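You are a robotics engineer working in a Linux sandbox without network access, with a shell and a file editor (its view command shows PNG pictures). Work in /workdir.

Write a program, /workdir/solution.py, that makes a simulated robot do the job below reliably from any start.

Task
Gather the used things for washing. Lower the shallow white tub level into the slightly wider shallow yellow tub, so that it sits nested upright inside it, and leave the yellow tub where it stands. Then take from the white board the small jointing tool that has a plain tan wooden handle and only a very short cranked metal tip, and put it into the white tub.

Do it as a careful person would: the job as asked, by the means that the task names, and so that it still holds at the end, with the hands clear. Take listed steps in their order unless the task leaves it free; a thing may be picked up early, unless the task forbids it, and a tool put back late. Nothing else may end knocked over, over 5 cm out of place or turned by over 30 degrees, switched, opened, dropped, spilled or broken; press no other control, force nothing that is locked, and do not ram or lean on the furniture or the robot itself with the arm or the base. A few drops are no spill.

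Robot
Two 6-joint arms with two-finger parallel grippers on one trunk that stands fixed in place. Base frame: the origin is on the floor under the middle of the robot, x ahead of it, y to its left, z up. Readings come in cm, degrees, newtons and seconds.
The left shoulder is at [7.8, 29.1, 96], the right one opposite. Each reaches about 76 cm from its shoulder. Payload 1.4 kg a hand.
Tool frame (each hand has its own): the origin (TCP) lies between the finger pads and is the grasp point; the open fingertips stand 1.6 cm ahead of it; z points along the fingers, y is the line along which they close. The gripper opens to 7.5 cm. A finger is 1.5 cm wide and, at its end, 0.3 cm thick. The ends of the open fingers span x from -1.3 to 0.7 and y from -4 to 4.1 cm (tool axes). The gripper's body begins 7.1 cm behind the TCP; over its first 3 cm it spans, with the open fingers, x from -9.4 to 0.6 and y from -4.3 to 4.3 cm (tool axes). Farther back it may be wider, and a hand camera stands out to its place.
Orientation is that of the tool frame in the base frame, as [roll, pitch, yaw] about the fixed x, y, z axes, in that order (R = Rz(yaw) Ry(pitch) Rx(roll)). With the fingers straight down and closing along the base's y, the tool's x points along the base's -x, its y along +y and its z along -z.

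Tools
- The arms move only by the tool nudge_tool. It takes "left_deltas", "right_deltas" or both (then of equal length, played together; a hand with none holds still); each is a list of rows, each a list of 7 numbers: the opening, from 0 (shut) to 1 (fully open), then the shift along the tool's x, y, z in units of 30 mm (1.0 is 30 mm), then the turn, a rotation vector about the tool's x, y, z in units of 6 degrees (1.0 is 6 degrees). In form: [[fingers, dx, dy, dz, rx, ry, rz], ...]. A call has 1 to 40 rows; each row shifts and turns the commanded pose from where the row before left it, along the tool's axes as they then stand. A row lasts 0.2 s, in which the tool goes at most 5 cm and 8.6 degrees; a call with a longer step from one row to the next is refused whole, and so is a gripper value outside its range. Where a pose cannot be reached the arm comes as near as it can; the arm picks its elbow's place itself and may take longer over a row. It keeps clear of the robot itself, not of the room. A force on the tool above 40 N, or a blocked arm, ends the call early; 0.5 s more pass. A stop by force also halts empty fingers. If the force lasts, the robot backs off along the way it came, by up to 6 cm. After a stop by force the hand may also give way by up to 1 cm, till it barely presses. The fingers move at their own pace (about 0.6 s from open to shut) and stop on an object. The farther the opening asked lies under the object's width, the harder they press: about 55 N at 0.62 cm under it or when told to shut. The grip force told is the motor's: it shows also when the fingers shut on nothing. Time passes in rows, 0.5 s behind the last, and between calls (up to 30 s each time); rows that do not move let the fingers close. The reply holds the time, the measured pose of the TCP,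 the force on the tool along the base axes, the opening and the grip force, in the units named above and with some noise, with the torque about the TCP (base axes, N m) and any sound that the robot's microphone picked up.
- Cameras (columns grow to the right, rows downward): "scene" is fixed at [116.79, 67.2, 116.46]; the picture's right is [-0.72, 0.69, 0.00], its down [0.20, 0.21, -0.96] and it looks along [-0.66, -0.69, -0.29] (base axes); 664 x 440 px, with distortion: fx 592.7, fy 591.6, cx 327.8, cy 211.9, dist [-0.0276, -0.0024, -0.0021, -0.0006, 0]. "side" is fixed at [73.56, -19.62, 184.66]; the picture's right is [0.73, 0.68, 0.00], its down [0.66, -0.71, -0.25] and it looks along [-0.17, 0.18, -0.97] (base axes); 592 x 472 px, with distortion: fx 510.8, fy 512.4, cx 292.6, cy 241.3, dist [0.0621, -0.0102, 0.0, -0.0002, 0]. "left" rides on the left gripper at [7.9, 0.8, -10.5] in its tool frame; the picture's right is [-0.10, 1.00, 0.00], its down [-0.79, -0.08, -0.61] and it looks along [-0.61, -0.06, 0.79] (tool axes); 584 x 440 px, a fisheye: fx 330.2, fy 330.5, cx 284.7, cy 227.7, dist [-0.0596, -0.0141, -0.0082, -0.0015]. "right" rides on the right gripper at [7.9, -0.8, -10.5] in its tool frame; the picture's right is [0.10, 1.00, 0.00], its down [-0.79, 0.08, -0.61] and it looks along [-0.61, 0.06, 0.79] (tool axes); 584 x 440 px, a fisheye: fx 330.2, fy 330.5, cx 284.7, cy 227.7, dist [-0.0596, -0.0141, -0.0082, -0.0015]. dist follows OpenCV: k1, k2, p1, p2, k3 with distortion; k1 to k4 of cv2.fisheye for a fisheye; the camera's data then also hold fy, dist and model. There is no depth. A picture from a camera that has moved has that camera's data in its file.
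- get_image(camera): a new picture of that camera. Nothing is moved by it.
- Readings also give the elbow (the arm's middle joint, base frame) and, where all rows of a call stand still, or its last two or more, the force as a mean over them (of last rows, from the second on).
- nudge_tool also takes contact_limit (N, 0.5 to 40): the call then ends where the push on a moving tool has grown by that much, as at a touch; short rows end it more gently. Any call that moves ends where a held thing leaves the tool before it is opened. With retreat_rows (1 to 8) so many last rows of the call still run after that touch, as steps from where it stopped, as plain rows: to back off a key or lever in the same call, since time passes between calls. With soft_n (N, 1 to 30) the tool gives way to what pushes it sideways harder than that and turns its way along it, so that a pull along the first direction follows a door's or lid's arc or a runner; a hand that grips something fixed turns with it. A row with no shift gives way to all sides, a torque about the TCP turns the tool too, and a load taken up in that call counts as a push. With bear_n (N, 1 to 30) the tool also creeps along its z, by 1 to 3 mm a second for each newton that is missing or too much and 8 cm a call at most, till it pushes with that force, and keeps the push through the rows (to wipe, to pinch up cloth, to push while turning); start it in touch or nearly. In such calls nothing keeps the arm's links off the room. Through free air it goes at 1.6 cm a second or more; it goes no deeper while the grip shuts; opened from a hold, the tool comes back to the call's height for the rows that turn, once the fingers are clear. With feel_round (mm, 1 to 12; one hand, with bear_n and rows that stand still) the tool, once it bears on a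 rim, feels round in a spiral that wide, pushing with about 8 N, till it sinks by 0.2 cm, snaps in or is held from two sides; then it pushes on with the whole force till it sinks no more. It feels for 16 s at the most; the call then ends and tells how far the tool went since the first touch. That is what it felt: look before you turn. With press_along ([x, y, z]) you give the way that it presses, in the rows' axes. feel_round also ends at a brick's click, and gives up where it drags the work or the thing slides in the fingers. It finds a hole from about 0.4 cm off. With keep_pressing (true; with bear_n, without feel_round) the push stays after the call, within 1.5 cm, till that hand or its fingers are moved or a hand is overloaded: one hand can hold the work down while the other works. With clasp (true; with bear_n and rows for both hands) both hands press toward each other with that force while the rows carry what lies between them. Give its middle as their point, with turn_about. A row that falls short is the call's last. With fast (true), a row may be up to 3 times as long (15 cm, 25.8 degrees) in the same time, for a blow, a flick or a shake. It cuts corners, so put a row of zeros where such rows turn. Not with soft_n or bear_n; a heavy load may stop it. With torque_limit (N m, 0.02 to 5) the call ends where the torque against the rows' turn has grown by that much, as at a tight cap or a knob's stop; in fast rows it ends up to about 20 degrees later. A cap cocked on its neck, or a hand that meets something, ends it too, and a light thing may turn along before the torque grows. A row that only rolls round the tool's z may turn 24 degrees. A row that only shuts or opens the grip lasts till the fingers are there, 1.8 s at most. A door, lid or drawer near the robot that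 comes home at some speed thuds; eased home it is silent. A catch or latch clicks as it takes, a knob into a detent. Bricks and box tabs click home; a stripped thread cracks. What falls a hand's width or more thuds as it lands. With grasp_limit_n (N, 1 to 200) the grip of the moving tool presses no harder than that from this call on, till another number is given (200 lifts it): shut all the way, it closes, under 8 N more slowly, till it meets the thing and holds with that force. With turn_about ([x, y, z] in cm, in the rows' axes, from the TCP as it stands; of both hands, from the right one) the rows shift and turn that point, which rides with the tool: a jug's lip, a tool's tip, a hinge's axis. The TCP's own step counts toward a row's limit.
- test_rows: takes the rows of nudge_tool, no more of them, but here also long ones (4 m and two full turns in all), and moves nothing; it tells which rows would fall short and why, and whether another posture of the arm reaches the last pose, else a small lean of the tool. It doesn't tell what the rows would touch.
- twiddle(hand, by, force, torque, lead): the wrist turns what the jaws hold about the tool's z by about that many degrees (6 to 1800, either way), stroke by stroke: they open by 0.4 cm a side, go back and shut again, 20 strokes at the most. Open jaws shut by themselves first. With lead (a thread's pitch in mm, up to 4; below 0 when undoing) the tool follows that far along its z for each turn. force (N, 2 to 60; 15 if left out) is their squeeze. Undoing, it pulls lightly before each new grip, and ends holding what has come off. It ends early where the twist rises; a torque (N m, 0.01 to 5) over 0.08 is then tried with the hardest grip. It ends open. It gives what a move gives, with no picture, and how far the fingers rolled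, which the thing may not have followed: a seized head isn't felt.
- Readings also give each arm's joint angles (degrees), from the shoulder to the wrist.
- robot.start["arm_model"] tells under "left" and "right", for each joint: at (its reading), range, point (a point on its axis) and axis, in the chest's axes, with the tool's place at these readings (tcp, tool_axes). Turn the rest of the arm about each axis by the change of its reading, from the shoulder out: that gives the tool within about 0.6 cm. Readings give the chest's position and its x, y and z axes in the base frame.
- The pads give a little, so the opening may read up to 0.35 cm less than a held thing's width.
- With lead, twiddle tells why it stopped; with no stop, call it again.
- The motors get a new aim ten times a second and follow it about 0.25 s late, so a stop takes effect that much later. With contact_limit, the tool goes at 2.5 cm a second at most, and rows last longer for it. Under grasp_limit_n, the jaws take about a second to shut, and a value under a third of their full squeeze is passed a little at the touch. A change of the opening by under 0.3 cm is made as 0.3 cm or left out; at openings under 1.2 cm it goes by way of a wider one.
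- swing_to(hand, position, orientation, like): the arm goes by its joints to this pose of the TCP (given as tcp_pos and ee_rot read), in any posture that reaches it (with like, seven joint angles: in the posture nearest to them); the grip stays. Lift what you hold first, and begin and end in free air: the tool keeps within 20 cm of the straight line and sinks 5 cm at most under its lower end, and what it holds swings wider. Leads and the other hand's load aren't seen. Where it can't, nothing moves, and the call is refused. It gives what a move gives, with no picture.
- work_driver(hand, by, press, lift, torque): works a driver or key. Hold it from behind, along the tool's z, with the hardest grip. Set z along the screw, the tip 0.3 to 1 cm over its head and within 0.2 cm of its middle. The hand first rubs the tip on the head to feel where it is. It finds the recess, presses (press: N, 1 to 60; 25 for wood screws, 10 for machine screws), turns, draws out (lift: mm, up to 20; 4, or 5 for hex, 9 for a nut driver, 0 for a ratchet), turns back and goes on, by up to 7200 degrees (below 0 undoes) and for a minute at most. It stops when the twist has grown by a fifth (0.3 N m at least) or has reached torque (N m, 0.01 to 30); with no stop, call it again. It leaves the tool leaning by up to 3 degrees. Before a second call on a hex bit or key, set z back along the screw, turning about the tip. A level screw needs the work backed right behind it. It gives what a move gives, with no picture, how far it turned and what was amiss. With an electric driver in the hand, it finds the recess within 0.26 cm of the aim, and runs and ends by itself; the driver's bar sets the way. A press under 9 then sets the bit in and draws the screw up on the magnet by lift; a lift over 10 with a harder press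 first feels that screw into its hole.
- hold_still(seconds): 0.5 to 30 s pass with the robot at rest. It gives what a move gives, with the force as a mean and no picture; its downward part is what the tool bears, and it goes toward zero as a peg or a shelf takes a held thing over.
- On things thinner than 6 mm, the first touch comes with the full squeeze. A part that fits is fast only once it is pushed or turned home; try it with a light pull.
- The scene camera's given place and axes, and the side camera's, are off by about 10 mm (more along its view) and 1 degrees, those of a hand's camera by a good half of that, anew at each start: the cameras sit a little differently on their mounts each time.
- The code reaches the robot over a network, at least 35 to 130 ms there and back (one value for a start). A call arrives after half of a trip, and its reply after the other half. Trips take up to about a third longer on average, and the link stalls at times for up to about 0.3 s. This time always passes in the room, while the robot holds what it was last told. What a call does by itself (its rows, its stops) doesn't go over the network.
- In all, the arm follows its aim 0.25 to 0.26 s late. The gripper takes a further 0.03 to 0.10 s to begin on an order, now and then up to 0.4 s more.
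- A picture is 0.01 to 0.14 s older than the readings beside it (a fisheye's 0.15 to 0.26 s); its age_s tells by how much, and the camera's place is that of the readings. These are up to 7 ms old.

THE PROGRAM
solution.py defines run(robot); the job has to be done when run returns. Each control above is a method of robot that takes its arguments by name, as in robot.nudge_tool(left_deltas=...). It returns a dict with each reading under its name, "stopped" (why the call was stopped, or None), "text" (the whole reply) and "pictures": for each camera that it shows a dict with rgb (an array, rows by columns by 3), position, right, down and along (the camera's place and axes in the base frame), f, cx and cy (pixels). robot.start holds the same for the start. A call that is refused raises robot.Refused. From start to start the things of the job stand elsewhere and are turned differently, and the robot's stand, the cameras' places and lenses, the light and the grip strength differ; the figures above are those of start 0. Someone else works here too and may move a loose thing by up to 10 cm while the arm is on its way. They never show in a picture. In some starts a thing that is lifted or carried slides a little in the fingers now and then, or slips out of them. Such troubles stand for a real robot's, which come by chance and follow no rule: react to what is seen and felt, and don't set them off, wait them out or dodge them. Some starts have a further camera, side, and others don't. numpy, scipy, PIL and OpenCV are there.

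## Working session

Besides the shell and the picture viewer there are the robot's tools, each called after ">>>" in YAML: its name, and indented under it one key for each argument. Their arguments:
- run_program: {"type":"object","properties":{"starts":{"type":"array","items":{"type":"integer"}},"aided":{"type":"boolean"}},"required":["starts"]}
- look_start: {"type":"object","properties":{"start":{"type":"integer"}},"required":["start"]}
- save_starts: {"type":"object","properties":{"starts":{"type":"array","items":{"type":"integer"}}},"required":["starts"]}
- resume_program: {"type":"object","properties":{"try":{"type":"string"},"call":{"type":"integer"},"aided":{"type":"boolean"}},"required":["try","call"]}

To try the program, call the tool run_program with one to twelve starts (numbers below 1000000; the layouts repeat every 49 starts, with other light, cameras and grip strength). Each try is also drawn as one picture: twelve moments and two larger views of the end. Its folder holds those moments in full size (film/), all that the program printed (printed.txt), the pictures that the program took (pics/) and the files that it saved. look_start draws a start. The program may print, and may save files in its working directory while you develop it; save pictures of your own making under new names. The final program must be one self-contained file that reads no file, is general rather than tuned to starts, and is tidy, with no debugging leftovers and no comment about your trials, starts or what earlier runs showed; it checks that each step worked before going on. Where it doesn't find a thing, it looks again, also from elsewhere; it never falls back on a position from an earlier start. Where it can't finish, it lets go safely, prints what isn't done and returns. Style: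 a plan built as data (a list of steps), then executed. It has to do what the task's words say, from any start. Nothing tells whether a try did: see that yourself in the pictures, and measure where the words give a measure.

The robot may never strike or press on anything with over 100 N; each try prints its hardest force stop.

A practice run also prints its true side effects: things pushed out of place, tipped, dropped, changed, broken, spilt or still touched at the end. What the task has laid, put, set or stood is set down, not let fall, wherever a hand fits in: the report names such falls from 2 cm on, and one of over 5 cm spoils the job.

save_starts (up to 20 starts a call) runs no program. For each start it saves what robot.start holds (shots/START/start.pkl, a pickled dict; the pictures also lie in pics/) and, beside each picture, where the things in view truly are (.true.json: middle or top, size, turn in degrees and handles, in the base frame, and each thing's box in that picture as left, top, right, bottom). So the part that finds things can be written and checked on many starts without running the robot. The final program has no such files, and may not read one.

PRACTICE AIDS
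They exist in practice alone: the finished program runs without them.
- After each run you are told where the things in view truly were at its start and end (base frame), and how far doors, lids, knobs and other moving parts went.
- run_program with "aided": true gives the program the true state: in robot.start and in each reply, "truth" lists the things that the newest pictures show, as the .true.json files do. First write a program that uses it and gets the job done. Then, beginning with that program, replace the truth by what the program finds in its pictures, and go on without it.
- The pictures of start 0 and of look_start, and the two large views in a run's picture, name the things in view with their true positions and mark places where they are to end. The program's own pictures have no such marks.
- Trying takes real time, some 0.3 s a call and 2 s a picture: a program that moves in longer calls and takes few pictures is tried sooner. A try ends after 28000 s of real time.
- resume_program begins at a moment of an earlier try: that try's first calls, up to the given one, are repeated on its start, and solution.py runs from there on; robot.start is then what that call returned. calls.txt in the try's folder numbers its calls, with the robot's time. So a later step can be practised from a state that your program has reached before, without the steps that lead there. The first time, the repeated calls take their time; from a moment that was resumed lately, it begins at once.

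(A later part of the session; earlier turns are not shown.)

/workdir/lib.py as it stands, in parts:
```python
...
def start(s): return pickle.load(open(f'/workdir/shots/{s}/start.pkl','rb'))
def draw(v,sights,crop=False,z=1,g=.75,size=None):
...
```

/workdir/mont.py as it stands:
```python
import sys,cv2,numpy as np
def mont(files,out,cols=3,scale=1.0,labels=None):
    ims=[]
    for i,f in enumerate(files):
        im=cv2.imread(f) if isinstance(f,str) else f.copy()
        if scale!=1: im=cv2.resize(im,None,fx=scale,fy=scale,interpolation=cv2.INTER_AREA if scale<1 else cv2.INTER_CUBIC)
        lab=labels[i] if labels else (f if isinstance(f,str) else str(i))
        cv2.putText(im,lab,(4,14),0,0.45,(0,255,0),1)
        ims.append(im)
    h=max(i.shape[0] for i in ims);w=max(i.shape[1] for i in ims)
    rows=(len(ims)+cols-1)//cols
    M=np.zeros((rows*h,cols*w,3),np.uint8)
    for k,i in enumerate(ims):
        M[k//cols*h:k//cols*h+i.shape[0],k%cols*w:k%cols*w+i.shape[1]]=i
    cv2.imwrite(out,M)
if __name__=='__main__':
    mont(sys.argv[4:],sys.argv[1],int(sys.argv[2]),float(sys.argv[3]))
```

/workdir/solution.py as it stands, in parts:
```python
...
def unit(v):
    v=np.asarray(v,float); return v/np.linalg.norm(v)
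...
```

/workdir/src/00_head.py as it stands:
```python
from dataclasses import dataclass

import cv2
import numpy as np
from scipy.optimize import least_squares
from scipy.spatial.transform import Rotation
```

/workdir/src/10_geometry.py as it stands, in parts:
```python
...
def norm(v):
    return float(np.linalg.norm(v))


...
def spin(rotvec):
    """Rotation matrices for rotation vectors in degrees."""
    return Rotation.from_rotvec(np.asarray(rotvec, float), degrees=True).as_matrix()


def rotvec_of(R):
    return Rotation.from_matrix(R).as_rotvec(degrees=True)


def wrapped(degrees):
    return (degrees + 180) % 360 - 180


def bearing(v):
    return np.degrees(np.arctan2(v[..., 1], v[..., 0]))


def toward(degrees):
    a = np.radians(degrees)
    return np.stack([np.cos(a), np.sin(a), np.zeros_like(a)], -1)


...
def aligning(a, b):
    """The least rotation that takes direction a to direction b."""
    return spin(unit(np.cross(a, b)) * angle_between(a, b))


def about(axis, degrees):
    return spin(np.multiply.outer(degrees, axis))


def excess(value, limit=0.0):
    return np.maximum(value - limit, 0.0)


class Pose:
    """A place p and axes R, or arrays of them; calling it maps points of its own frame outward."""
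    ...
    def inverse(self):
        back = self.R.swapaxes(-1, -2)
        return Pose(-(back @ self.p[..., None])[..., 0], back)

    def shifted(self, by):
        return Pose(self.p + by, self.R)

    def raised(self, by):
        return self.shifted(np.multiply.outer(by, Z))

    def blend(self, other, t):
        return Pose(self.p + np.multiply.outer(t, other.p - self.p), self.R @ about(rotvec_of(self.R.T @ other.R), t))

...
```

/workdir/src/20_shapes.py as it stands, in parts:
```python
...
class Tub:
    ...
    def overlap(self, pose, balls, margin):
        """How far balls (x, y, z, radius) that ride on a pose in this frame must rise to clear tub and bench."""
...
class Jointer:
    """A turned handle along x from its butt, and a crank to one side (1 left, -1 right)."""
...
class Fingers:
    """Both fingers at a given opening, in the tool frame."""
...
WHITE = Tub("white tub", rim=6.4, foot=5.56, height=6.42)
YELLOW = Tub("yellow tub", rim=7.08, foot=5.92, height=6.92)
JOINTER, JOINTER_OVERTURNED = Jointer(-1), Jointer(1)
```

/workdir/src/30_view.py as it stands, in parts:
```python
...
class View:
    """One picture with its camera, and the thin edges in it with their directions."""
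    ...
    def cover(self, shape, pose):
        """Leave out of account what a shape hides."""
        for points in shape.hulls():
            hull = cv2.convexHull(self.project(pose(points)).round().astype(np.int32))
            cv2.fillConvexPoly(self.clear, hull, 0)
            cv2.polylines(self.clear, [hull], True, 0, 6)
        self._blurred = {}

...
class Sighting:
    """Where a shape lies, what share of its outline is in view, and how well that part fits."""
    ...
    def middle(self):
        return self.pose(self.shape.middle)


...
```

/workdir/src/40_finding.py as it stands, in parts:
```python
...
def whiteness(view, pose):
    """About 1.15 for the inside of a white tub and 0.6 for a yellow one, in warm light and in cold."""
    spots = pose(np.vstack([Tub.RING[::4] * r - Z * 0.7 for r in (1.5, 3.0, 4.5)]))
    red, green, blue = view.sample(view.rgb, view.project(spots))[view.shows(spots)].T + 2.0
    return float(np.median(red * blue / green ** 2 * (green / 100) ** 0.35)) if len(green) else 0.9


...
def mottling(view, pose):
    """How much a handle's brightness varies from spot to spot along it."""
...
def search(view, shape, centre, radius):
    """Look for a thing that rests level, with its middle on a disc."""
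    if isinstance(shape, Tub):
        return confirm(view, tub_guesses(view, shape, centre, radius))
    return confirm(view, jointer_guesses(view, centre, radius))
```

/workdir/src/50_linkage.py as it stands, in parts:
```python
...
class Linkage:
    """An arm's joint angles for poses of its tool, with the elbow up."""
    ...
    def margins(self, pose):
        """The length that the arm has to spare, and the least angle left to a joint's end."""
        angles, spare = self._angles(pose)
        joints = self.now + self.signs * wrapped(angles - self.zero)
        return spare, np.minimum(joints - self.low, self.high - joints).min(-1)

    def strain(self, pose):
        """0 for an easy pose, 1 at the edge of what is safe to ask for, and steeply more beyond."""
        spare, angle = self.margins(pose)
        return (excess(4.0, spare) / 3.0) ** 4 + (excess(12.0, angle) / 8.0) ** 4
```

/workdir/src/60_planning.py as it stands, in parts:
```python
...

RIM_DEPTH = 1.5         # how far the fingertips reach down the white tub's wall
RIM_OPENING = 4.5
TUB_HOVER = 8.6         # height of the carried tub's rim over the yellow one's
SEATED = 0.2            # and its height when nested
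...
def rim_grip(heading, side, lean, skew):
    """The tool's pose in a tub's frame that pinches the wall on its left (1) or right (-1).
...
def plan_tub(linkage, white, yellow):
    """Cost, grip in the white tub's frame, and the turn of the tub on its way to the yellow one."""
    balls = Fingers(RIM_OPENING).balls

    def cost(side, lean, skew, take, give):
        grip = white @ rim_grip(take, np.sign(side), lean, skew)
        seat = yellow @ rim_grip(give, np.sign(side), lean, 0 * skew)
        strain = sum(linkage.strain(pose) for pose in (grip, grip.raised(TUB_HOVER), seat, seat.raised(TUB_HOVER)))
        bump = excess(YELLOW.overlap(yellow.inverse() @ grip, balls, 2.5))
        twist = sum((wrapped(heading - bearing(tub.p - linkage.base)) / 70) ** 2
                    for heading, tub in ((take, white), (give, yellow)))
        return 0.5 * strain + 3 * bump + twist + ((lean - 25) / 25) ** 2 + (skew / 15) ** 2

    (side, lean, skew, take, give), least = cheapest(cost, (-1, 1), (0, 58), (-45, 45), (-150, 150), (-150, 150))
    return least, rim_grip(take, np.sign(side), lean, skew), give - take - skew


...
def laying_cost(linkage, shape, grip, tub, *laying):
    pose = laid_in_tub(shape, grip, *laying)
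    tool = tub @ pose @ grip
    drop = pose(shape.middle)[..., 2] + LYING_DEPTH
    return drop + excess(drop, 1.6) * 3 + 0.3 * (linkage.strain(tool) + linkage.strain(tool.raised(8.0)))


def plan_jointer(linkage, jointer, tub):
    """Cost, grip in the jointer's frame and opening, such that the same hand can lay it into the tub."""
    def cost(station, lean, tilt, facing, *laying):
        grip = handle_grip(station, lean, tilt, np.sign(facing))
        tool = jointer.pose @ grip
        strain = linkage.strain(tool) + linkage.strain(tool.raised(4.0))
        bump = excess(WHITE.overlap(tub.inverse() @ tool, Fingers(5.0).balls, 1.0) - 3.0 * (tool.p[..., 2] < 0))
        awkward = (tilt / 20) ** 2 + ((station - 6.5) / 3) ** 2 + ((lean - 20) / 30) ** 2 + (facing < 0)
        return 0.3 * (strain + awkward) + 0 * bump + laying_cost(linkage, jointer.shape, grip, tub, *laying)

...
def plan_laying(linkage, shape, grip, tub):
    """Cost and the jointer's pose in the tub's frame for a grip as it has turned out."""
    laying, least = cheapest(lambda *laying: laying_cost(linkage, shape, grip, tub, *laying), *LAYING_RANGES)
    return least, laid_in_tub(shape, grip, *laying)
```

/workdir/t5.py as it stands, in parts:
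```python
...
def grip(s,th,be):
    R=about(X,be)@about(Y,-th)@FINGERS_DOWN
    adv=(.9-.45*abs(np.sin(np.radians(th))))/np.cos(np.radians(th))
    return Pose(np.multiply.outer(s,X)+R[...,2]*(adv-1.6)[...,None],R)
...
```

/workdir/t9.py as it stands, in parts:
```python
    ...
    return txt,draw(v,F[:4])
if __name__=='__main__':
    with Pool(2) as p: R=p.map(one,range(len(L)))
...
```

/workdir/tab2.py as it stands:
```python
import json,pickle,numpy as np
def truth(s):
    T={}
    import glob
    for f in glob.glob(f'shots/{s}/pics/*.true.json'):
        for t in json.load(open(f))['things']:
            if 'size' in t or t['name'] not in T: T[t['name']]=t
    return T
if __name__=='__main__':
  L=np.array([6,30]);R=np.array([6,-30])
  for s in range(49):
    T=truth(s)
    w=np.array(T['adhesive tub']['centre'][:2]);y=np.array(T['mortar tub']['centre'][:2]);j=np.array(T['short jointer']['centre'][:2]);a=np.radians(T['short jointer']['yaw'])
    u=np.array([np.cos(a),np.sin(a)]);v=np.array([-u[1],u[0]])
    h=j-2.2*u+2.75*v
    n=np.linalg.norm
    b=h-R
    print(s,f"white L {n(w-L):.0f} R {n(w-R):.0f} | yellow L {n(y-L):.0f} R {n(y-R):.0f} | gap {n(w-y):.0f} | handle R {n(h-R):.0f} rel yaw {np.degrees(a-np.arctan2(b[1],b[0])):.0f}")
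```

```bash
cd /workdir; python - <<'E'
s=open('src/60_planning.py').read()
s=s.replace('''        bump = excess(WHITE.overlap(tub.inverse() @ tool, Fingers(5.0).balls, 1.0) - 3.0 * (tool.p[..., 2] < 0))
''','''        bump = excess(WHITE.overlap(tub.inverse() @ tool, Fingers.WRIST_BALLS, 2.0))
''').replace("+ 0 * bump +","+ bump +")
s=s.replace('''    return drop + excess(drop, 1.6) * 3 + 0.3 * (linkage.strain(tool) + linkage.strain(tool.raised(8.0)))''','''    twist = (wrapped(bearing(tool.R[..., 1]) - 90 - bearing(tub.p - linkage.base)) / 90) ** 2
    return drop + 3 * excess(drop, 1.6) + 0.3 * (linkage.strain(tool) + linkage.strain(tool.raised(8.0)) + twist)''')
open('src/60_planning.py','w').write(s)
E
cat > src/70_hand.py <<'E'
# ---------------------------------------------------------------- moving a hand

FULL_OPENING = 7.5


class Setback(Exception):
    """A step did not work out; the text says why."""


class Hand:
    """One arm with its gripper and its camera."""

    def __init__(self, robot, readings, side):
        self.robot, self.readings, self.side = robot, readings, side
        self.linkage = Linkage(readings["arm_model"][side], np.array(readings["chest position"]))
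        self.opening = FULL_OPENING
        view = View(readings["pictures"][side])
        self.mount = fit(view, Fingers(self.width), self.pose, 0.6, 0.4).pose.inverse() @ view.camera

    @property
    def pose(self):
        turn = Rotation.from_euler("xyz", self.readings[self.side + "_ee_rot"], degrees=True)
        return Pose(self.readings[self.side + "_tcp_pos"], turn.as_matrix())

    @property
    def width(self):
        return self.readings[self.side + "_width"]

    def play(self, steps, **limits):
        """Play rows of shifts and turns, and come to rest. Returns why they were stopped, if they were."""
        rows = [[self.opening / FULL_OPENING, *map(float, step)] for step in [*steps, np.zeros(6), np.zeros(6)]]
        for first in range(0, len(rows), 40):
            reply = self.robot.nudge_tool(**{self.side + "_deltas": rows[first:first + 40]}, **limits)
            self.readings.update(reply)
            if reply["stopped"]:
                return reply["stopped"]
        return None

    def move(self, *goals, pace=2.5, **limits):
        """Go by straight lines through the goals, by at most pace cm a row."""
        steps, at = [], self.pose
        for goal in goals:
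            distance, angle = at.gap(goal)
            path = at.blend(goal, np.linspace(0, 1, int(max(distance, angle / 2) / pace) + 2))
            hops = path[:-1].inverse() @ path[1:]
            steps.extend(np.c_[hops.p / 3, rotvec_of(hops.R) / 6])
            at = goal
        return self.play(steps, **limits)

    def settle(self, goal, tolerance=0.25, **options):
        """Move, and make up for what the soft joints leave short."""
        for _ in range(3):
            stopped = self.move(goal, **options)
            distance, angle = self.pose.gap(goal)
            if stopped or (distance < tolerance and angle < 5 * tolerance):
                break
        return stopped

    def set_opening(self, opening):
        self.opening = opening
        self.play([np.zeros(6)] * 2)

    def look(self):
        view = View(self.robot.get_image(camera=self.side)["pictures"][self.side], self.pose @ self.mount)
        view.cover(Fingers(self.width), self.pose)
        return view

    def outpost(self, angle, distance, height, lean):
        """A pose that faces away from the arm's base, at an angle that counts toward the arm's own side."""
        heading = angle if self.side == "left" else -angle
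        return Pose(self.linkage.base + toward(heading) * distance + Z * height,
                    about(Z, heading) @ about(Y, -lean) @ FINGERS_DOWN)

    def travel(self, goal, floor):
        """Go to a pose by a way on which no part of the hand is lower than the floor, but at its ends."""
        def lifted(pose):
            balls = Fingers(self.width).balls
            return pose.raised(excess(floor, (pose(balls[:, :3])[:, 2] - balls[:, 3]).min()))

        if norm(goal.p - self.pose.p) < 1.0:
            return self.move(goal)
        return self.move(lifted(self.pose), lifted(self.pose.blend(goal, 0.5)), lifted(goal), goal, pace=3.5)


E
cat > src/80_job.py <<'E'
# ---------------------------------------------------------------- the job

CLEAR_Z = BENCH_Z + 11.0        # hands travel above this height
SURVEY = [(0, 38, 96, 20), (-35, 38, 96, 20), (30, 38, 96, 20), (0, 50, 94, 30), (-30, 50, 94, 30), (-65, 38, 96, 20)]


def standoff(grip):
    """From here the hand's camera has the thing that the grip is to take in full view."""
    return grip.shifted(-7.0 * grip.R[:, 2]).raised(4.5)


def hover(grip):
    """Just clear of the thing, straight up between the fingers' faces."""
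    across = grip.R[:, 1]
    return grip.shifted(3.3 * unit(Z - across * across[2]))


class Job:
    """The hands, what is known of the things, and the steps of the plan."""

    def __init__(self, robot):
        self.robot = robot
        readings = dict(robot.start)
        self.hands = [Hand(robot, readings, side) for side in ("right", "left")]
        self.fixed_cameras = [name for name in ("side", "scene") if name in readings["pictures"]]
        self.hand = self.hands[0]
        self.known = {}         # a thing's name: its latest sighting
        self.held = None        # the carried thing's sighting, in the tool frame

    # -- looking

    def fixed_views(self):
        for name in self.fixed_cameras:
            yield View(self.robot.get_image(camera=name)["pictures"][name])

    def survey_views(self):
        for post in SURVEY:
            for hand in self.hands:
                self.use(hand)
                hand.travel(hand.outpost(*post), CLEAR_Z)
                yield hand.look()

    def locate(self, heights, *sources):
        """Go through views until each of the shapes is found at one of its heights."""
        missing = dict(heights)
        for view in chain(*sources):
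            for shape, height in list(missing.items()):
                centre = np.array([55.0, 0.0, height])
                found = search(view, shape, centre, 60.0)
                if found:
                    ray = found.middle - view.camera.p
                    found.pose = found.pose.shifted(ray * (height - found.middle[2]) / ray[2])
                    self.known[shape.name] = found
                    del missing[shape]
            if not missing:
                return
        raise Setback("can't find the " + " or the ".join(shape.name for shape in missing))

    def observe(self, shape, view=None):
        """Measure a thing anew with the working hand's camera; returns how far that moves it."""
        view, last = view or self.hand.look(), self.known[shape.name]
        found = confirm(view, [last]) or search(view, last.shape, last.middle, 16.0)
        if not found:
            raise Setback(f"the {shape.name} isn't in sight where it was")
        self.known[shape.name] = found
        return norm(found.middle - last.middle)

    def inspect_load(self):
        """Measure how the carried thing sits in the hand; returns the view, with that thing covered."""
        view, pose = self.hand.look(), self.hand.pose
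        found = confirm(view, [Sighting(self.held.shape, pose @ self.held.pose)])
        if not found:
            raise Setback(f"the {self.held.shape.name} isn't seen in the hand")
        self.held = Sighting(found.shape, pose.inverse() @ found.pose)
        view.cover(found.shape, found.pose)
        return view

    # -- handling

    def park(self, hand):
        rest = hand.outpost(15, 25, 102, 5)
        if norm(hand.pose.p - rest.p) > 4.0:
            hand.travel(rest, CLEAR_Z)

    def use(self, hand):
        """Make this the working hand, with the other out of its way."""
        if hand is not self.hand:
            self.park(self.hand)
        self.hand = hand

    def carry(self, *goals, **options):
        stopped = self.hand.move(*goals, pace=2.0, **options)
        if stopped:
            raise Setback(stopped)

    def take(self, shape, planner):
        """Close in on a thing, measuring it anew at each stop, and grip it. Returns the plan that was used."""
        for _ in range(4):
            plan, hand = min(((planner(hand.linkage), hand) for hand in self.hands), key=lambda pair: pair[0][0])
            _, grip, opening, *_ = plan
            self.use(hand)
            hand.opening = FULL_OPENING
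            hand.travel(standoff(self.known[shape.name].pose @ grip), CLEAR_Z)
            if self.observe(shape) < 2.0:
                break
        hand.opening = opening
        for station, tolerance in ((hover, 0.5), (lambda pose: pose, 0.35)):
            for _ in range(3):
                stopped = hand.settle(station(self.known[shape.name].pose @ grip), pace=1.2)
                if self.observe(shape) > 2.5:
                    raise Setback(f"the {shape.name} has moved")
                miss = norm(station(self.known[shape.name].pose @ grip).p - hand.pose.p)
                if miss < tolerance:
                    break
        hand.set_opening(0.0)
        self.held = Sighting(self.known[shape.name].shape, hand.pose.inverse() @ self.known[shape.name].pose)
        return plan

    def release(self, opening, back):
        self.hand.set_opening(opening)
        self.held = None
        clear = self.hand.pose.shifted(back)
        self.hand.move(clear, clear.raised(3.0), pace=1.2)

    # -- steps

    def clear_hands(self):
        for hand in self.hands:
            hand.opening = FULL_OPENING
            self.park(hand)

    def find_tubs(self):
        self.locate({tub: BENCH_Z + tub.height for tub in (WHITE, YELLOW)}, self.fixed_views(), self.survey_views())

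    def pick_tub(self):
        *_, square, self.swing = self.take(
            WHITE, lambda linkage: plan_tub(linkage, self.known[WHITE.name].pose, self.known[YELLOW.name].pose))
        self.held = Sighting(WHITE, square.inverse())
        self.carry(self.hand.pose.raised(3.5))
        self.inspect_load()

    def tool_over_yellow(self, height, turn=0.0):
        """The tool's pose that holds the white tub on the yellow one's axis."""
        white, yellow = self.hand.pose @ self.held.pose, self.known[YELLOW.name].pose
        R = aligning(white.R[:, 2], yellow.R[:, 2]) @ about(white.R[:, 2], turn) @ white.R
        return Pose(yellow(Z * height), R) @ self.held.pose.inverse()

    def nest_tub(self):
        hand = self.hand
        lift = self.known[YELLOW.name].pose.p[2] + TUB_HOVER + 1.0 - hand.pose(self.held.pose.p)[2]
        self.carry(hand.pose.raised(lift), self.tool_over_yellow(TUB_HOVER + 0.5, self.swing))
        self.observe(YELLOW, self.inspect_load())
        for height, tolerance in ((TUB_HOVER, 0.5), (4.5, 0.4), (None, 0.25)):
            for _ in range(3):
                tips = self.held.pose.inverse()(Fingers(hand.width).balls[:, :3])
                level = height or max(SEATED, 0.35 - tips[:22, 2].min())
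                stopped = hand.settle(self.tool_over_yellow(level), pace=1.2)
                self.observe(YELLOW, self.inspect_load())
                if norm(self.tool_over_yellow(level).p - hand.pose.p) < tolerance:
                    break
        self.release(1.8, Z * 3.0)

    def check_nest(self):
        self.hand.opening = FULL_OPENING
        self.hand.move(standoff(self.hand.pose.raised(-6.0)))
        view, yellow = self.hand.look(), self.known[YELLOW.name]
        self.known[WHITE.name] = Sighting(WHITE, yellow.pose.raised(SEATED))
        self.observe(WHITE, view)

    def find_jointer(self):
        self.locate({JOINTER: BOARD_Z + Jointer.RADIUS}, self.survey_views())

    def pick_jointer(self):
        self.take(JOINTER, lambda linkage: plan_jointer(linkage, self.known[JOINTER.name], self.known[WHITE.name].pose))
        self.inspect_load()
        self.carry(self.hand.pose.raised(4.0))
        self.inspect_load()

    def lay_jointer(self):
        hand = self.hand
        _, laid = plan_laying(hand.linkage, self.held.shape, self.held.pose.inverse(), self.known[WHITE.name].pose)

        def tool(height):
            return (self.known[WHITE.name].pose @ laid.raised(height)) @ self.held.pose.inverse()

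        above = tool(9.0)
        self.carry(hand.pose.raised(excess(above.p[2], hand.pose.p[2])), above)
        self.observe(WHITE, self.inspect_load())
        for height, tolerance in ((7.0, 0.6), (3.0, 0.4), (0.1, 0.25)):
            for _ in range(3):
                stopped = hand.settle(tool(height), pace=1.2)
                self.observe(WHITE, self.inspect_load())
                if norm(tool(height).p - hand.pose.p) < tolerance:
                    break
        self.known[JOINTER.name] = Sighting(self.held.shape, hand.pose @ self.held.pose)
        self.release(hand.width + 1.4, -3.0 * hand.pose.R[:, 2])

    def check_jointer(self):
        self.hand.opening = FULL_OPENING
        self.hand.move(standoff(self.hand.pose.raised(-3.0)))
        view = self.hand.look()
        self.observe(WHITE, view)
        self.observe(JOINTER, view)


@dataclass
class Step:
    name: str
    action: object


PLAN = [
    Step("clear the view", Job.clear_hands),
    Step("find the tubs", Job.find_tubs),
    Step("pick up the white tub", Job.pick_tub),
    Step("lower it into the yellow tub", Job.nest_tub),
    Step("see that it is nested", Job.check_nest),
    Step("find the jointer", Job.find_jointer),
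    Step("pick up the jointer", Job.pick_jointer),
    Step("lay it into the white tub", Job.lay_jointer),
    Step("see that it lies in the tub", Job.check_jointer),
    Step("take the hands clear", Job.clear_hands),
]


def run(robot):
    job = Job(robot)
    for step in PLAN:
        try:
            step.action(job)
        except Setback as setback:
            print(f"Not done: {step.name}: {setback}")
            return
    print("Done.")
E
sed -i 's/^from dataclasses import dataclass/from dataclasses import dataclass\nfrom itertools import chain/' src/00_head.py
python - <<'E'
s=open('src/60_planning.py').read()
s=s.replace('''    return least, rim_grip(take, np.sign(side), lean, skew), give - take - skew''','''    side = np.sign(side)
    return least, rim_grip(take, side, lean, skew), RIM_OPENING, rim_grip(take, side, lean, 0.0), give - take - skew''')
open('src/60_planning.py','w').write(s)
E
cat > src/90_debug.py <<'E'


# ======== development only
import pickle, time, traceback
np.set_printoptions(precision=2, suppress=True, linewidth=200)
_LOG = open("debug.txt", "w"); _VIEWS = []; _N = [0]; _FITS = []
def _p(*a): print(*a, file=_LOG); _LOG.flush()
_play = Hand.play
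def play(self, steps, **k):
    r = _play(self, steps, **k); _N[0] += (len(steps) + 41) // 40; R = self.readings
    _p("  #%d t%.0f" % (_N[0], R["t"]), self.side[0], "n%d" % len(steps), self.pose.p, "w", self.width, "g", R[self.side + "_grasp_force"], "F", R[self.side + "_force"], r or "",
       [l for l in R["text"].split("\n") if not l.startswith(("left_", "right_", "chest", "t:"))] or "")
    return r
Hand.play = play
_move = Hand.move
def move(self, *goals, **k):
    r = _move(self, *goals, **k); g = goals[-1]
    _p("      err", self.pose.p - g.p, "%.1f" % self.pose.gap(g)[1], "margins %.1f %.0f" % self.linkage.margins(g))
    return r
Hand.move = move
_init = View.__init__
def init(self, picture, camera=None):
    _init(self, picture, camera); self.id = len(_VIEWS)
    _VIEWS.append(dict(picture=picture, camera=(self.camera.p, self.camera.R), fits=[], hand=None))
    if len(_VIEWS) > 2: _N[0] += 1
View.__init__ = init
_look = Hand.look
def look(self):
    v = _look(self); _VIEWS[-1]["hand"] = (self.side, self.pose.p, self.pose.R, self.width); return v
Hand.look = look
_fit = fit
def fit(*a):
    f = _fit(*a); _FITS.append(f); return f
_confirm = confirm
def _key(s): return s.name if s is not JOINTER_OVERTURNED else "over"
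def confirm(view, guesses, *a, **k):
    del _FITS[:]
    f = _confirm(view, guesses, *a, **k)
    like = lambda f: (tub_likeness if isinstance(f.shape, Tub) else jointer_likeness)(view, f)
    b = f or (max(_FITS, key=like) if _FITS else None)
    if b:
        _VIEWS[view.id]["fits"].append((_key(b.shape), b.pose.p, b.pose.R, f is not None, like(b)))
        _p("  v%d" % view.id, _key(b.shape), "OK" if f else "NO", "of", len(guesses), "like %.2f score %.2f seen %.2f" % (like(b), b.score, b.seen), b.middle, rotvec_of(b.pose.R).round(0),
           ("col %.2f" % whiteness(view, b.pose)) if isinstance(b.shape, Tub) else "mot %.3f" % mottling(view, b.pose))
    return f
_inspect = Job.inspect_load
def inspect_load(self, *a, **k):
    v = _inspect(self, *a, **k); _p("      held", self.held.middle, rotvec_of(self.held.pose.R).round(0)); return v
Job.inspect_load = inspect_load
_cheapest = cheapest
def cheapest(*a):
    r = _cheapest(*a); _p("  plan %.1f" % r[1], r[0].round(1)); return r
def _wrap(step):
    action = step.action
    def act(job):
        _p("==", step.name)
        try: return action(job)
        except Setback as e: _p("SETBACK", e); raise
    step.action = act
for _s in PLAN: _wrap(_s)
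_run = run
def run(robot):
    t = time.process_time()
    try: _run(robot)
    finally:
        for v in _VIEWS:
            v["picture"] = dict(v["picture"], rgb=cv2.imencode(".png", v["picture"]["rgb"])[1])
        pickle.dump(_VIEWS, open("views.pkl", "wb")); print("cpu %.0f views %d" % (time.process_time() - t, len(_VIEWS)))
E
cat > build.sh <<'E'
#!/bin/sh
if [ "$1" = final ]; then cat src/[0-8]*.py > solution.py; else cat src/*.py > solution.py; fi
python -m py_compile solution.py && wc -l solution.py
E
chmod +x build.sh; ./build.sh
cat > show.py <<'E'
from lib import *
SH={'white tub':WHITE,'yellow tub':YELLOW,'jointer':JOINTER,'over':JOINTER_OVERTURNED}
def load(run):
    V=pickle.load(open(f'/workdir/runs/{run}/views.pkl','rb'))
    for d in V: d['picture']['rgb']=cv2.imdecode(d['picture']['rgb'],1)
    return V
def view_of(d):
    v=View(d['picture'],Pose(*d['camera']))
    if d['hand']: v.cover(Fingers(d['hand'][3]),Pose(*d['hand'][1:3]))
    return v
if __name__=='__main__':
    V=load(sys.argv[1]);ids=[int(a) for a in sys.argv[2:]] or range(2,len(V));I=[]
    cols=2 if len(ids)<=4 else 3 if len(ids)<=9 else 4 if len(ids)<=16 else 5 if len(ids)<=30 else 6
    for i in ids:
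        d=V[i];o=draw(view_of(d),[Sighting(SH[f[0]],Pose(f[1],f[2])) for f in d['fits']]);w=min(700,1800//cols);o=cv2.resize(o,(w,w*3//4),interpolation=cv2.INTER_AREA)
        cv2.putText(o,'v%d '%i+' '.join('%s%.2f%s'%(f[0][0],f[4],'' if f[3] else '!') for f in d['fits']),(4,14),0,.5,(0,255,0));I.append(o)
    I+=[0*I[0]]*(-len(I)%cols);cv2.imwrite('/workdir/my/m.png',np.vstack([np.hstack(I[k:k+cols]) for k in range(0,len(I),cols)]))
E
```

```text
1059 solution.py
```

>>> run_program:
  starts: [4]

```text
start 4: the program ran to its end; ended at 52 s after 37 calls; force stops 0; side effects: adhesive tub is still touched; picture: runs/006_start4/film.png
truly, at the start (base frame, cm): adhesive tub middle [62.2, 16.4, 79.4], turned 58.0 degrees; mortar tub middle [44.3, -7.6, 79.7], turned 36.0 degrees; short jointer middle [63.0, -32.3, 79.2], turned 22.0 degrees
truly, at the end (base frame, cm): adhesive tub middle [44.2, -7.8, 81.4], turned 37.0 degrees; mortar tub middle [44.3, -7.7, 79.7], turned 36.0 degrees; short jointer middle [63.0, -32.3, 79.2], turned 22.0 degrees; tan rag middle [70.7, -8.9, 76.5], its own corners [[78.9, -4.2, 76.9], [64.7, -7.3, 76.3], [66.3, -17.0, 76.7], [69.2, -3.0, 76.3]], 62% lying open; safety drawer middle [67.4, 5.9, 63.4], slid to 0.0 (shut 0.0, open 33.0); flat jointer middle [79.8, -29.4, 79.3], turned -39.0 degrees; pointing jointer middle [67.8, -42.6, 79.2], turned -14.0 degrees
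truly, parts that move: safety drawer slides from 0 (shut) to 330 (open) mm: 0 at the start, 0 to 0 on the way, 0 at the end
Not done: lower it into the yellow tub: the yellow tub isn't in sight where it was
cpu 10 views 14
```

```bash
cd /workdir; cat runs/006_start4/debug.txt; python show.py 006_start4
```

```text
== clear the view
  #1 t4 r n10 [ 30.01 -36.48 102.01] w 7.5 g 0.0 F [-1.5, 0.6, -1.7]  ["right joints allow a turn about the tool's z of: [120.0, -120.0]"]
      err [-0.15  0.    0.01] 0.5 margins 12.1 8
  #2 t6 l n6 [ 30.12  36.5  101.83] w 7.5 g 0.1 F [1.8, 0.5, 1.4]  ["left joints allow a turn about the tool's z of: [120.0, -120.0]"]
      err [-0.04  0.04 -0.17] 0.5 margins 12.1 8
== find the tubs
  v2 white tub OK of 5 like 0.78 score 0.78 seen 1.00 [62.42 16.91 83.16] [-1. -0. -0.] col 1.22
  v2 yellow tub OK of 5 like 0.87 score 0.87 seen 1.00 [44.25 -7.62 81.99] [-1.  1.  0.] col 0.69
== pick up the white tub
  plan 3.2 [-0.9 58.   9.1  5.  30.4]
  plan 0.1 [ -0.1  30.3  -0.1 -27.  -44.1]
  #4 t13 l n14 [55.46 12.56 93.69] w 7.5 g 0.1 F [-5.1, 2.9, -1.7]  ["left joints allow a turn about the tool's z of: [110.0, -130.0]"]
      err [-0.01  0.25  0.42] 0.8 margins 5.4 45
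  v3 white tub OK of 1 like 0.72 score 0.72 seen 0.96 [62.52 15.91 83.28] [ 0. -1.  0.] col 1.28
  #6 t16 l n7 [58.8  10.08 86.59] w 4.51 g 0.1 F [-5.5, 2.4, 0.1]  ["left joints allow a turn about the tool's z of: [110.0, -130.0]"]
      err [-0.13  0.11  0.04] 0.6 margins 4.2 51
  v4 white tub OK of 1 like 0.64 score 0.64 seen 0.90 [62.36 15.88 83.21] [ 0. -1.  0.] col 1.28
  #8 t18 l n3 [59.41  9.97 83.91] w 4.51 g 0.1 F [0.1, 0.3, 1.6]  ["left joints allow a turn about the tool's z of: [110.0, -130.0]"]
      err [ 0.41 -0.42  0.67] 0.9 margins 5.1 58
  #9 t19 l n1 [59.05 10.3  83.05] w 4.51 g 0.0 F [0.7, -0.6, 2.0]  ["left joints allow a turn about the tool's z of: [110.0, -130.0]"]
      err [ 0.05 -0.09 -0.19] 0.1 margins 5.1 58
  v5 white tub OK of 1 like 0.58 score 0.58 seen 0.93 [62.32 16.18 83.21] [ 0. -1.  0.] col 1.23
  #11 t20 l n1 [58.77 10.81 82.85] w 4.51 g 0.0 F [-5.4, 1.5, -0.7]  ["left joints allow a turn about the tool's z of: [110.0, -130.0]"]
      err [-0.18  0.12 -0.42] 0.7 margins 5.0 57
  #12 t22 l n1 [58.88 10.79 82.88] w 4.51 g 0.1 F [-3.9, 2.0, -0.7]  ["left joints allow a turn about the tool's z of: [110.0, -130.0]"]
      err [-0.07  0.1  -0.39] 0.3 margins 5.0 57
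  #13 t23 l n1 [58.97 10.68 83.11] w 4.51 g 0.0 F [2.8, -0.5, -0.2]  ["left joints allow a turn about the tool's z of: [110.0, -130.0]"]
      err [ 0.02 -0.01 -0.16] 0.1 margins 5.0 57
  v6 white tub OK of 1 like 0.57 score 0.57 seen 0.93 [62.32 16.11 83.26] [ 0. -1.  0.] col 1.18
  #15 t25 l n2 [59.02 10.73 83.13] w 0.59 g 50.7 F [-0.1, -0.7, 0.0]  ["left joints allow a turn about the tool's z of: [110.0, -130.0]"]
  #16 t26 l n2 [58.61 10.86 85.32] w 0.5 g 50.7 F [0.7, -0.6, -2.5]  ["left joints allow a turn about the tool's z of: [110.0, -130.0]"]
      err [-0.41  0.13 -1.31] 1.4 margins 4.1 51
  v7 white tub OK of 1 like 0.57 score 0.57 seen 0.85 [62.13 16.06 84.24] [-8.  2. -0.] col 1.19
      held [0.34 6.02 2.07] [ -41. -143.  -12.]
== lower it into the yellow tub
  #18 t32 l n20 [ 39.81 -11.13  93.82] w 0.5 g 50.5 F [-3.5, 6.5, -2.9]  ["left joints allow a turn about the tool's z of: [120.0, -110.0]"]
      err [ 0.11 -0.02  1.25] 1.5 margins 2.7 33
  v8 white tub OK of 1 like 0.55 score 0.55 seen 0.85 [44.73 -7.14 93.5 ] [ -2.   0. -17.] col 1.19
      held [0.34 6.   2.04] [ -41. -143.  -13.]
  v8 yellow tub OK of 1 like 0.76 score 0.76 seen 0.36 [44.33 -8.56 83.6 ] [-1. -1.  0.] col 0.40
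  #20 t34 l n2 [ 39.11 -12.14  92.23] w 0.5 g 51.1 F [-2.5, 6.6, -2.6]  ["left joints allow a turn about the tool's z of: [120.0, -110.0]"]
      err [-0.09  0.26 -0.04] 0.9 margins 2.7 35
  #21 t35 l n1 [ 39.31 -12.48  92.33] w 0.5 g 51.4 F [-2.5, 2.5, -1.2]  ["left joints allow a turn about the tool's z of: [120.0, -110.0]"]
      err [ 0.11 -0.08  0.06] 0.2 margins 2.7 35
  v9 white tub OK of 1 like 0.48 score 0.48 seen 0.85 [44.23 -8.47 92.25] [ -1.  -2. -17.] col 1.16
      held [0.35 6.   2.04] [ -41. -143.  -13.]
  v9 yellow tub OK of 1 like 0.75 score 0.75 seen 0.34 [44.24 -8.57 83.62] [-2. -2.  0.] col 0.71
  #23 t38 l n4 [ 39.28 -12.46  87.57] w 0.5 g 50.8 F [2.5, -4.0, 0.5]  ["left joints allow a turn about the tool's z of: [120.0, -110.0]"]
      err [ 0.11 -0.02 -0.63] 0.5 margins 4.4 46
  #24 t39 l n1 [ 39.2 -12.4  87.6] w 0.5 g 50.7 F [3.7, -5.3, -0.9]  ["left joints allow a turn about the tool's z of: [120.0, -110.0]"]
      err [ 0.03  0.04 -0.6 ] 0.5 margins 4.4 46
  #25 t40 l n1 [ 39.12 -12.3   87.94] w 0.5 g 51.0 F [0.4, 1.0, -2.8]  ["left joints allow a turn about the tool's z of: [120.0, -110.0]"]
      err [-0.05  0.14 -0.26] 0.7 margins 4.4 46
  v10 white tub OK of 1 like 0.57 score 0.57 seen 0.85 [43.99 -8.28 87.76] [ -1.  -0. -17.] col 1.21
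      held [0.43 5.94 2.11] [ -40. -142.  -13.]
  v10 yellow tub OK of 1 like 0.68 score 0.74 seen 0.40 [44.18 -8.52 83.79] [-1. -1.  0.] col 0.90
  #27 t42 l n1 [ 39.31 -12.65  88.88] w 0.5 g 51.2 F [2.1, -4.3, -0.4]  ["left joints allow a turn about the tool's z of: [120.0, -110.0]"]
      err [ 0.08 -0.2   0.46] 1.0 margins 4.5 46
  #28 t43 l n1 [ 39.18 -12.56  88.71] w 0.5 g 51.5 F [2.3, -3.6, 0.2]  ["left joints allow a turn about the tool's z of: [120.0, -110.0]"]
      err [-0.05 -0.11  0.29] 0.7 margins 4.5 46
  #29 t44 l n1 [ 39.14 -12.45  88.75] w 0.5 g 51.3 F [-1.1, 2.7, -0.8]  ["left joints allow a turn about the tool's z of: [120.0, -110.0]"]
      err [-0.09 -0.    0.33] 0.3 margins 4.5 46
  v11 white tub OK of 1 like 0.56 score 0.56 seen 0.85 [44.11 -8.46 88.71] [ -1.   1. -17.] col 1.22
      held [0.3  6.02 2.08] [ -40. -140.  -14.]
  v11 yellow tub OK of 1 like 0.65 score 0.71 seen 0.46 [44.14 -8.54 83.65] [-2. -2.  0.] col 0.90
  #31 t46 l n2 [ 39.   -12.18  87.  ] w 0.5 g 51.0 F [1.7, -3.3, -1.7]  ["left joints allow a turn about the tool's z of: [120.0, -110.0]"]
      err [-0.04  0.23 -0.96] 1.4 margins 5.7 52
  #32 t47 l n1 [ 38.95 -12.49  88.07] w 0.5 g 50.8 F [3.0, -2.1, -1.2]  ["left joints allow a turn about the tool's z of: [120.0, -110.0]"]
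      err [-0.09 -0.08  0.11] 0.4 margins 5.7 52
  v12 white tub OK of 1 like 0.51 score 0.51 seen 0.85 [44.09 -8.57 88.25] [ -1.  -3. -18.] col 1.18
      held [0.2  6.07 2.2 ] [ -40. -140.  -14.]
  v12 yellow tub OK of 1 like 0.63 score 0.69 seen 0.43 [44.14 -8.55 83.81] [-1. -1.  0.] col 0.90
  #34 t50 l n3 [ 39.15 -12.65  87.47] w 0.5 g 51.2 F [-0.3, -0.2, 1.1]  ["left joints allow a turn about the tool's z of: [120.0, -110.0]"]
      err [ 0.18 -0.22  1.92] 2.0 margins 5.9 54
  #35 t51 l n2 [ 38.89 -12.44  85.18] w 0.5 g 51.6 F [-0.9, 0.2, 0.9]  ["left joints allow a turn about the tool's z of: [120.0, -110.0]"]
      err [-0.08 -0.01 -0.37] 0.3 margins 5.9 54
  #36 t52 l n1 [ 38.93 -12.38  85.25] w 0.5 g 51.0 F [-2.7, 4.9, -1.1]  ["left joints allow a turn about the tool's z of: [120.0, -110.0]"]
      err [-0.04  0.05 -0.3 ] 0.3 margins 5.9 54
  v13 white tub OK of 1 like 0.50 score 0.50 seen 0.86 [42.21 -8.26 85.05] [  1.  -8. -18.] col 1.11
      held [1.41 4.9  1.3 ] [ -40. -146.   -8.]
  v13 yellow tub NO of 1 like -0.18 score 0.31 seen 0.77 [46.61 -6.5  86.84] [-2.  9. -0.] col 1.11
  v13 yellow tub NO of 5 like 0.23 score 0.23 seen 0.73 [ 33.62 -17.8   83.37] [ 4. -2. -0.] col 0.82
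SETBACK the yellow tub isn't in sight where it was
```

View /workdir/my/m.png

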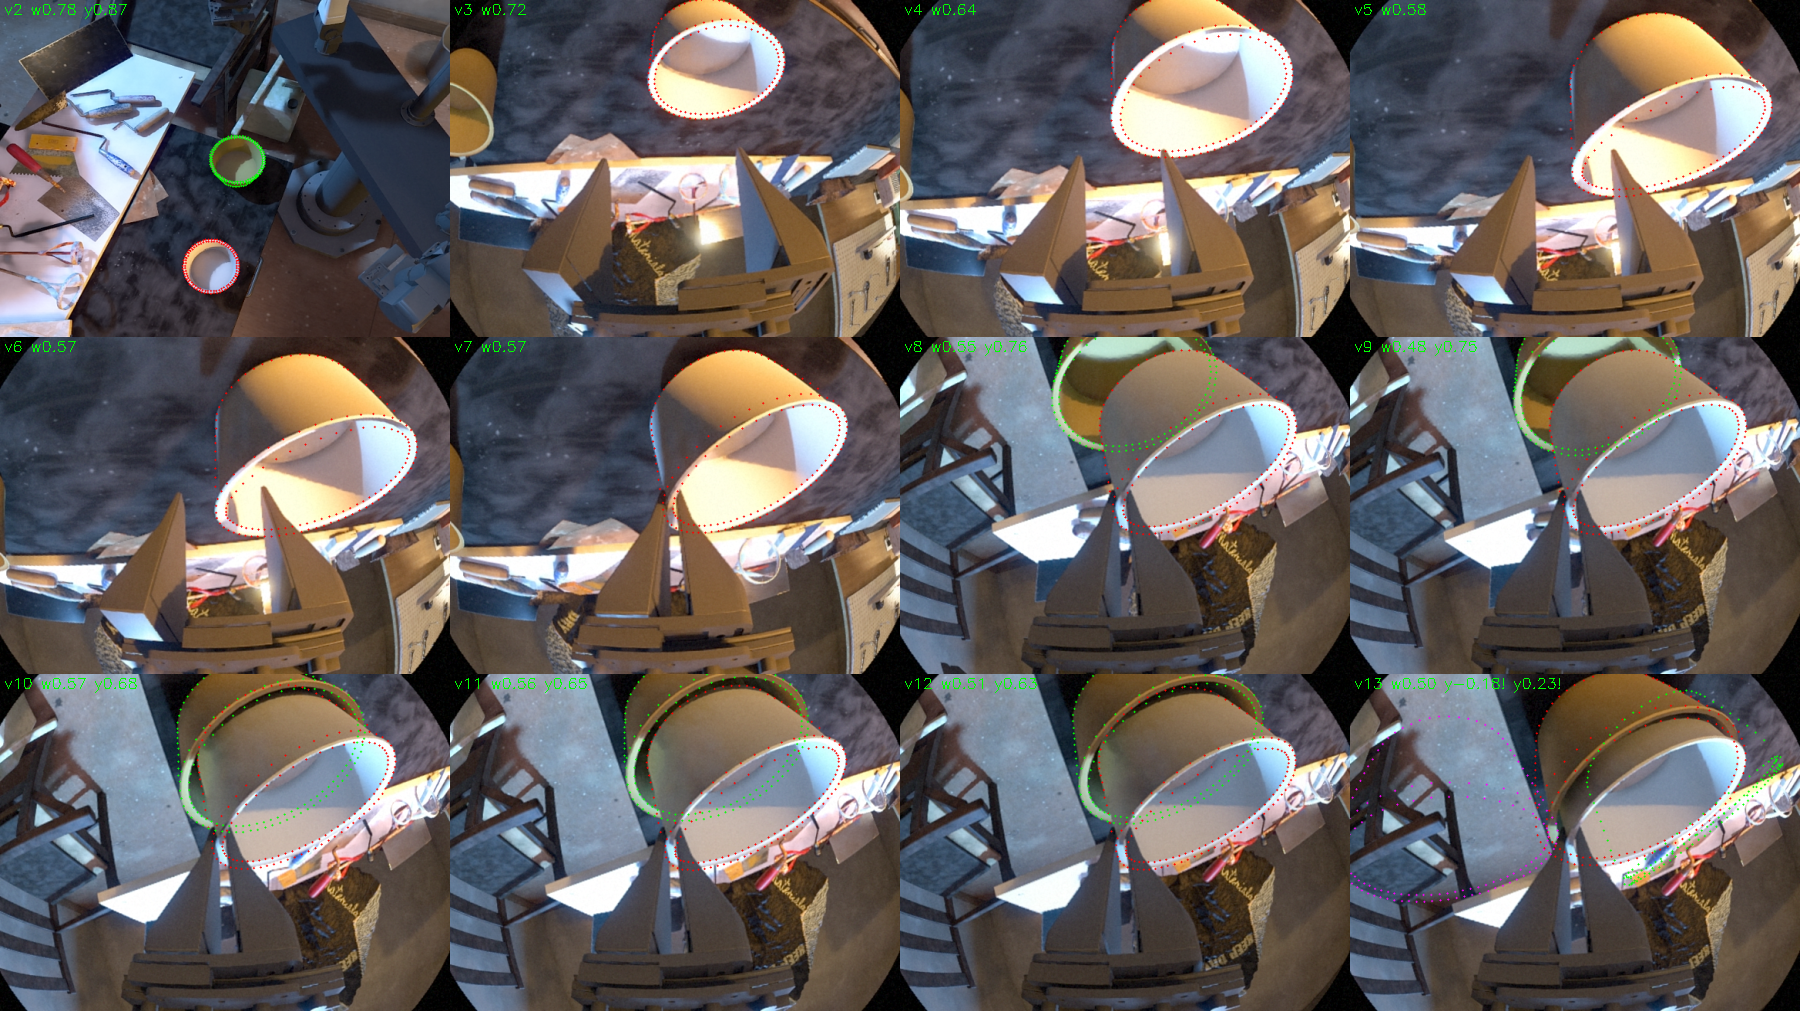

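```bash
cd /workdir; cat src/[0-7]*.py > solution.py; cat >> solution.py <<'E'
import pickle
def run(robot):
    R=dict(robot.start);rng=np.random.default_rng(1);log=[]
    for side in('left','right'):
        h=Hand(robot,R,side);cmd=h.pose
        def go(goal,pace):
            nonlocal cmd
            d,a=cmd.gap(goal);path=cmd.blend(goal,np.linspace(0,1,int(max(d,a/2)/pace)+2));hops=path[:-1].inverse()@path[1:]
            st=h.play(np.c_[hops.p/3,rotvec_of(hops.R)/6]);cmd=goal
            log.append((side,cmd.p,cmd.R,pace,st,{k:v for k,v in R.items() if k.startswith(side) or k=='text'}))
        for post in((10,45,94,20),(0,58,92,40),(10,66,92,58)):
            c=h.outpost(*post);go(c,3)
            for i in range(22):
                sc=rng.choice([.3,.7,1.5])
                g=Pose(cmd.p+rng.normal(0,sc,3),spin(rng.normal(0,sc,3))@cmd.R).blend(c,.15)
                if i%5==4: g=cmd.raised(rng.choice([-2,2])*1.)
                if h.linkage.margins(g)[0]>.7 and g.p[2]>89: go(g,rng.choice([.5,1.2]))
        go(h.outpost(15,25,102,5),3)
    pickle.dump((robot.start['arm_model'],log),open('fr.pkl','wb'))
E
```

```text
(no output)
```

>>> run_program:
  starts: [4,9,30]
  aided: true

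```text
start 4: the program crashed; ended at 109 s after 70 calls; force stops 0; side effects: none; picture: runs/007_start4/film.png
truly, at the start (base frame, cm): adhesive tub middle [62.2, 16.4, 79.4], turned 58.0 degrees; mortar tub middle [44.3, -7.6, 79.7], turned 36.0 degrees; short jointer middle [63.0, -32.3, 79.2], turned 22.0 degrees
truly, at the end (base frame, cm): adhesive tub middle [62.2, 16.4, 79.4], turned 58.0 degrees; mortar tub middle [44.3, -7.6, 79.7], turned 36.0 degrees; short jointer middle [63.0, -32.3, 79.2], turned 22.0 degrees
truly, parts that move: safety drawer slides from 0 (shut) to 330 (open) mm: 0 at the start, 0 to 0 on the way, 0 at the end; fixings drawer slides from 0 (shut) to 330 (open) mm: 0 at the start, 0 to 0 on the way, 0 at the end
Traceback (most recent call last):
  File "solution.py", line 762, in run
    h=Hand(robot,R,side);cmd=h.pose
  File "solution.py", line 690, in __init__
    view = View(readings["pictures"][side])
                ~~~~~~~~~~~~~~~~~~~~^^^^^^
KeyError: 'right'

start 9: the program crashed; ended at 108 s after 70 calls; force stops 0; side effects: none; picture: runs/007_start9/film.png
truly, at the start (base frame, cm): adhesive tub middle [62.4, 21.1, 79.4], turned 34.0 degrees; mortar tub middle [44.8, 4.0, 79.7], turned 153.0 degrees; short jointer middle [63.0, -25.2, 79.2], turned 22.0 degrees
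truly, at the end (base frame, cm): adhesive tub middle [62.4, 21.1, 79.4], turned 34.0 degrees; mortar tub middle [44.8, 4.0, 79.7], turned 153.0 degrees; short jointer middle [63.0, -25.2, 79.2], turned 22.0 degrees
truly, parts that move: safety drawer slides from 0 (shut) to 330 (open) mm: 0 at the start, 0 to 0 on the way, 0 at the end; fixings drawer slides from 0 (shut) to 330 (open) mm: 0 at the start, 0 to 0 on the way, 0 at the end
Traceback (most recent call last):
  File "solution.py", line 762, in run
    h=Hand(robot,R,side);cmd=h.pose
  File "solution.py", line 690, in __init__
    view = View(readings["pictures"][side])
                ~~~~~~~~~~~~~~~~~~~~^^^^^^
KeyError: 'right'

start 30: the program crashed; ended at 108 s after 70 calls; force stops 0; side effects: none; picture: runs/007_start30/film.png
truly, at the start (base frame, cm): adhesive tub middle [58.5, 26.8, 79.4], turned 135.0 degrees; mortar tub middle [45.7, -1.4, 79.7], turned -71.0 degrees; short jointer middle [59.5, -28.8, 79.2], turned 22.0 degrees
truly, at the end (base frame, cm): adhesive tub middle [58.5, 26.8, 79.4], turned 135.0 degrees; mortar tub middle [45.7, -1.4, 79.7], turned -71.0 degrees; short jointer middle [59.5, -28.8, 79.2], turned 22.0 degrees
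truly, parts that move: safety drawer slides from 0 (shut) to 330 (open) mm: 0 at the start, 0 to 0 on the way, 0 at the end; fixings drawer slides from 0 (shut) to 330 (open) mm: 0 at the start, 0 to 0 on the way, 0 at the end
Traceback (most recent call last):
  File "solution.py", line 762, in run
    h=Hand(robot,R,side);cmd=h.pose
  File "solution.py", line 690, in __init__
    view = View(readings["pictures"][side])
                ~~~~~~~~~~~~~~~~~~~~^^^^^^
KeyError: 'right'
```

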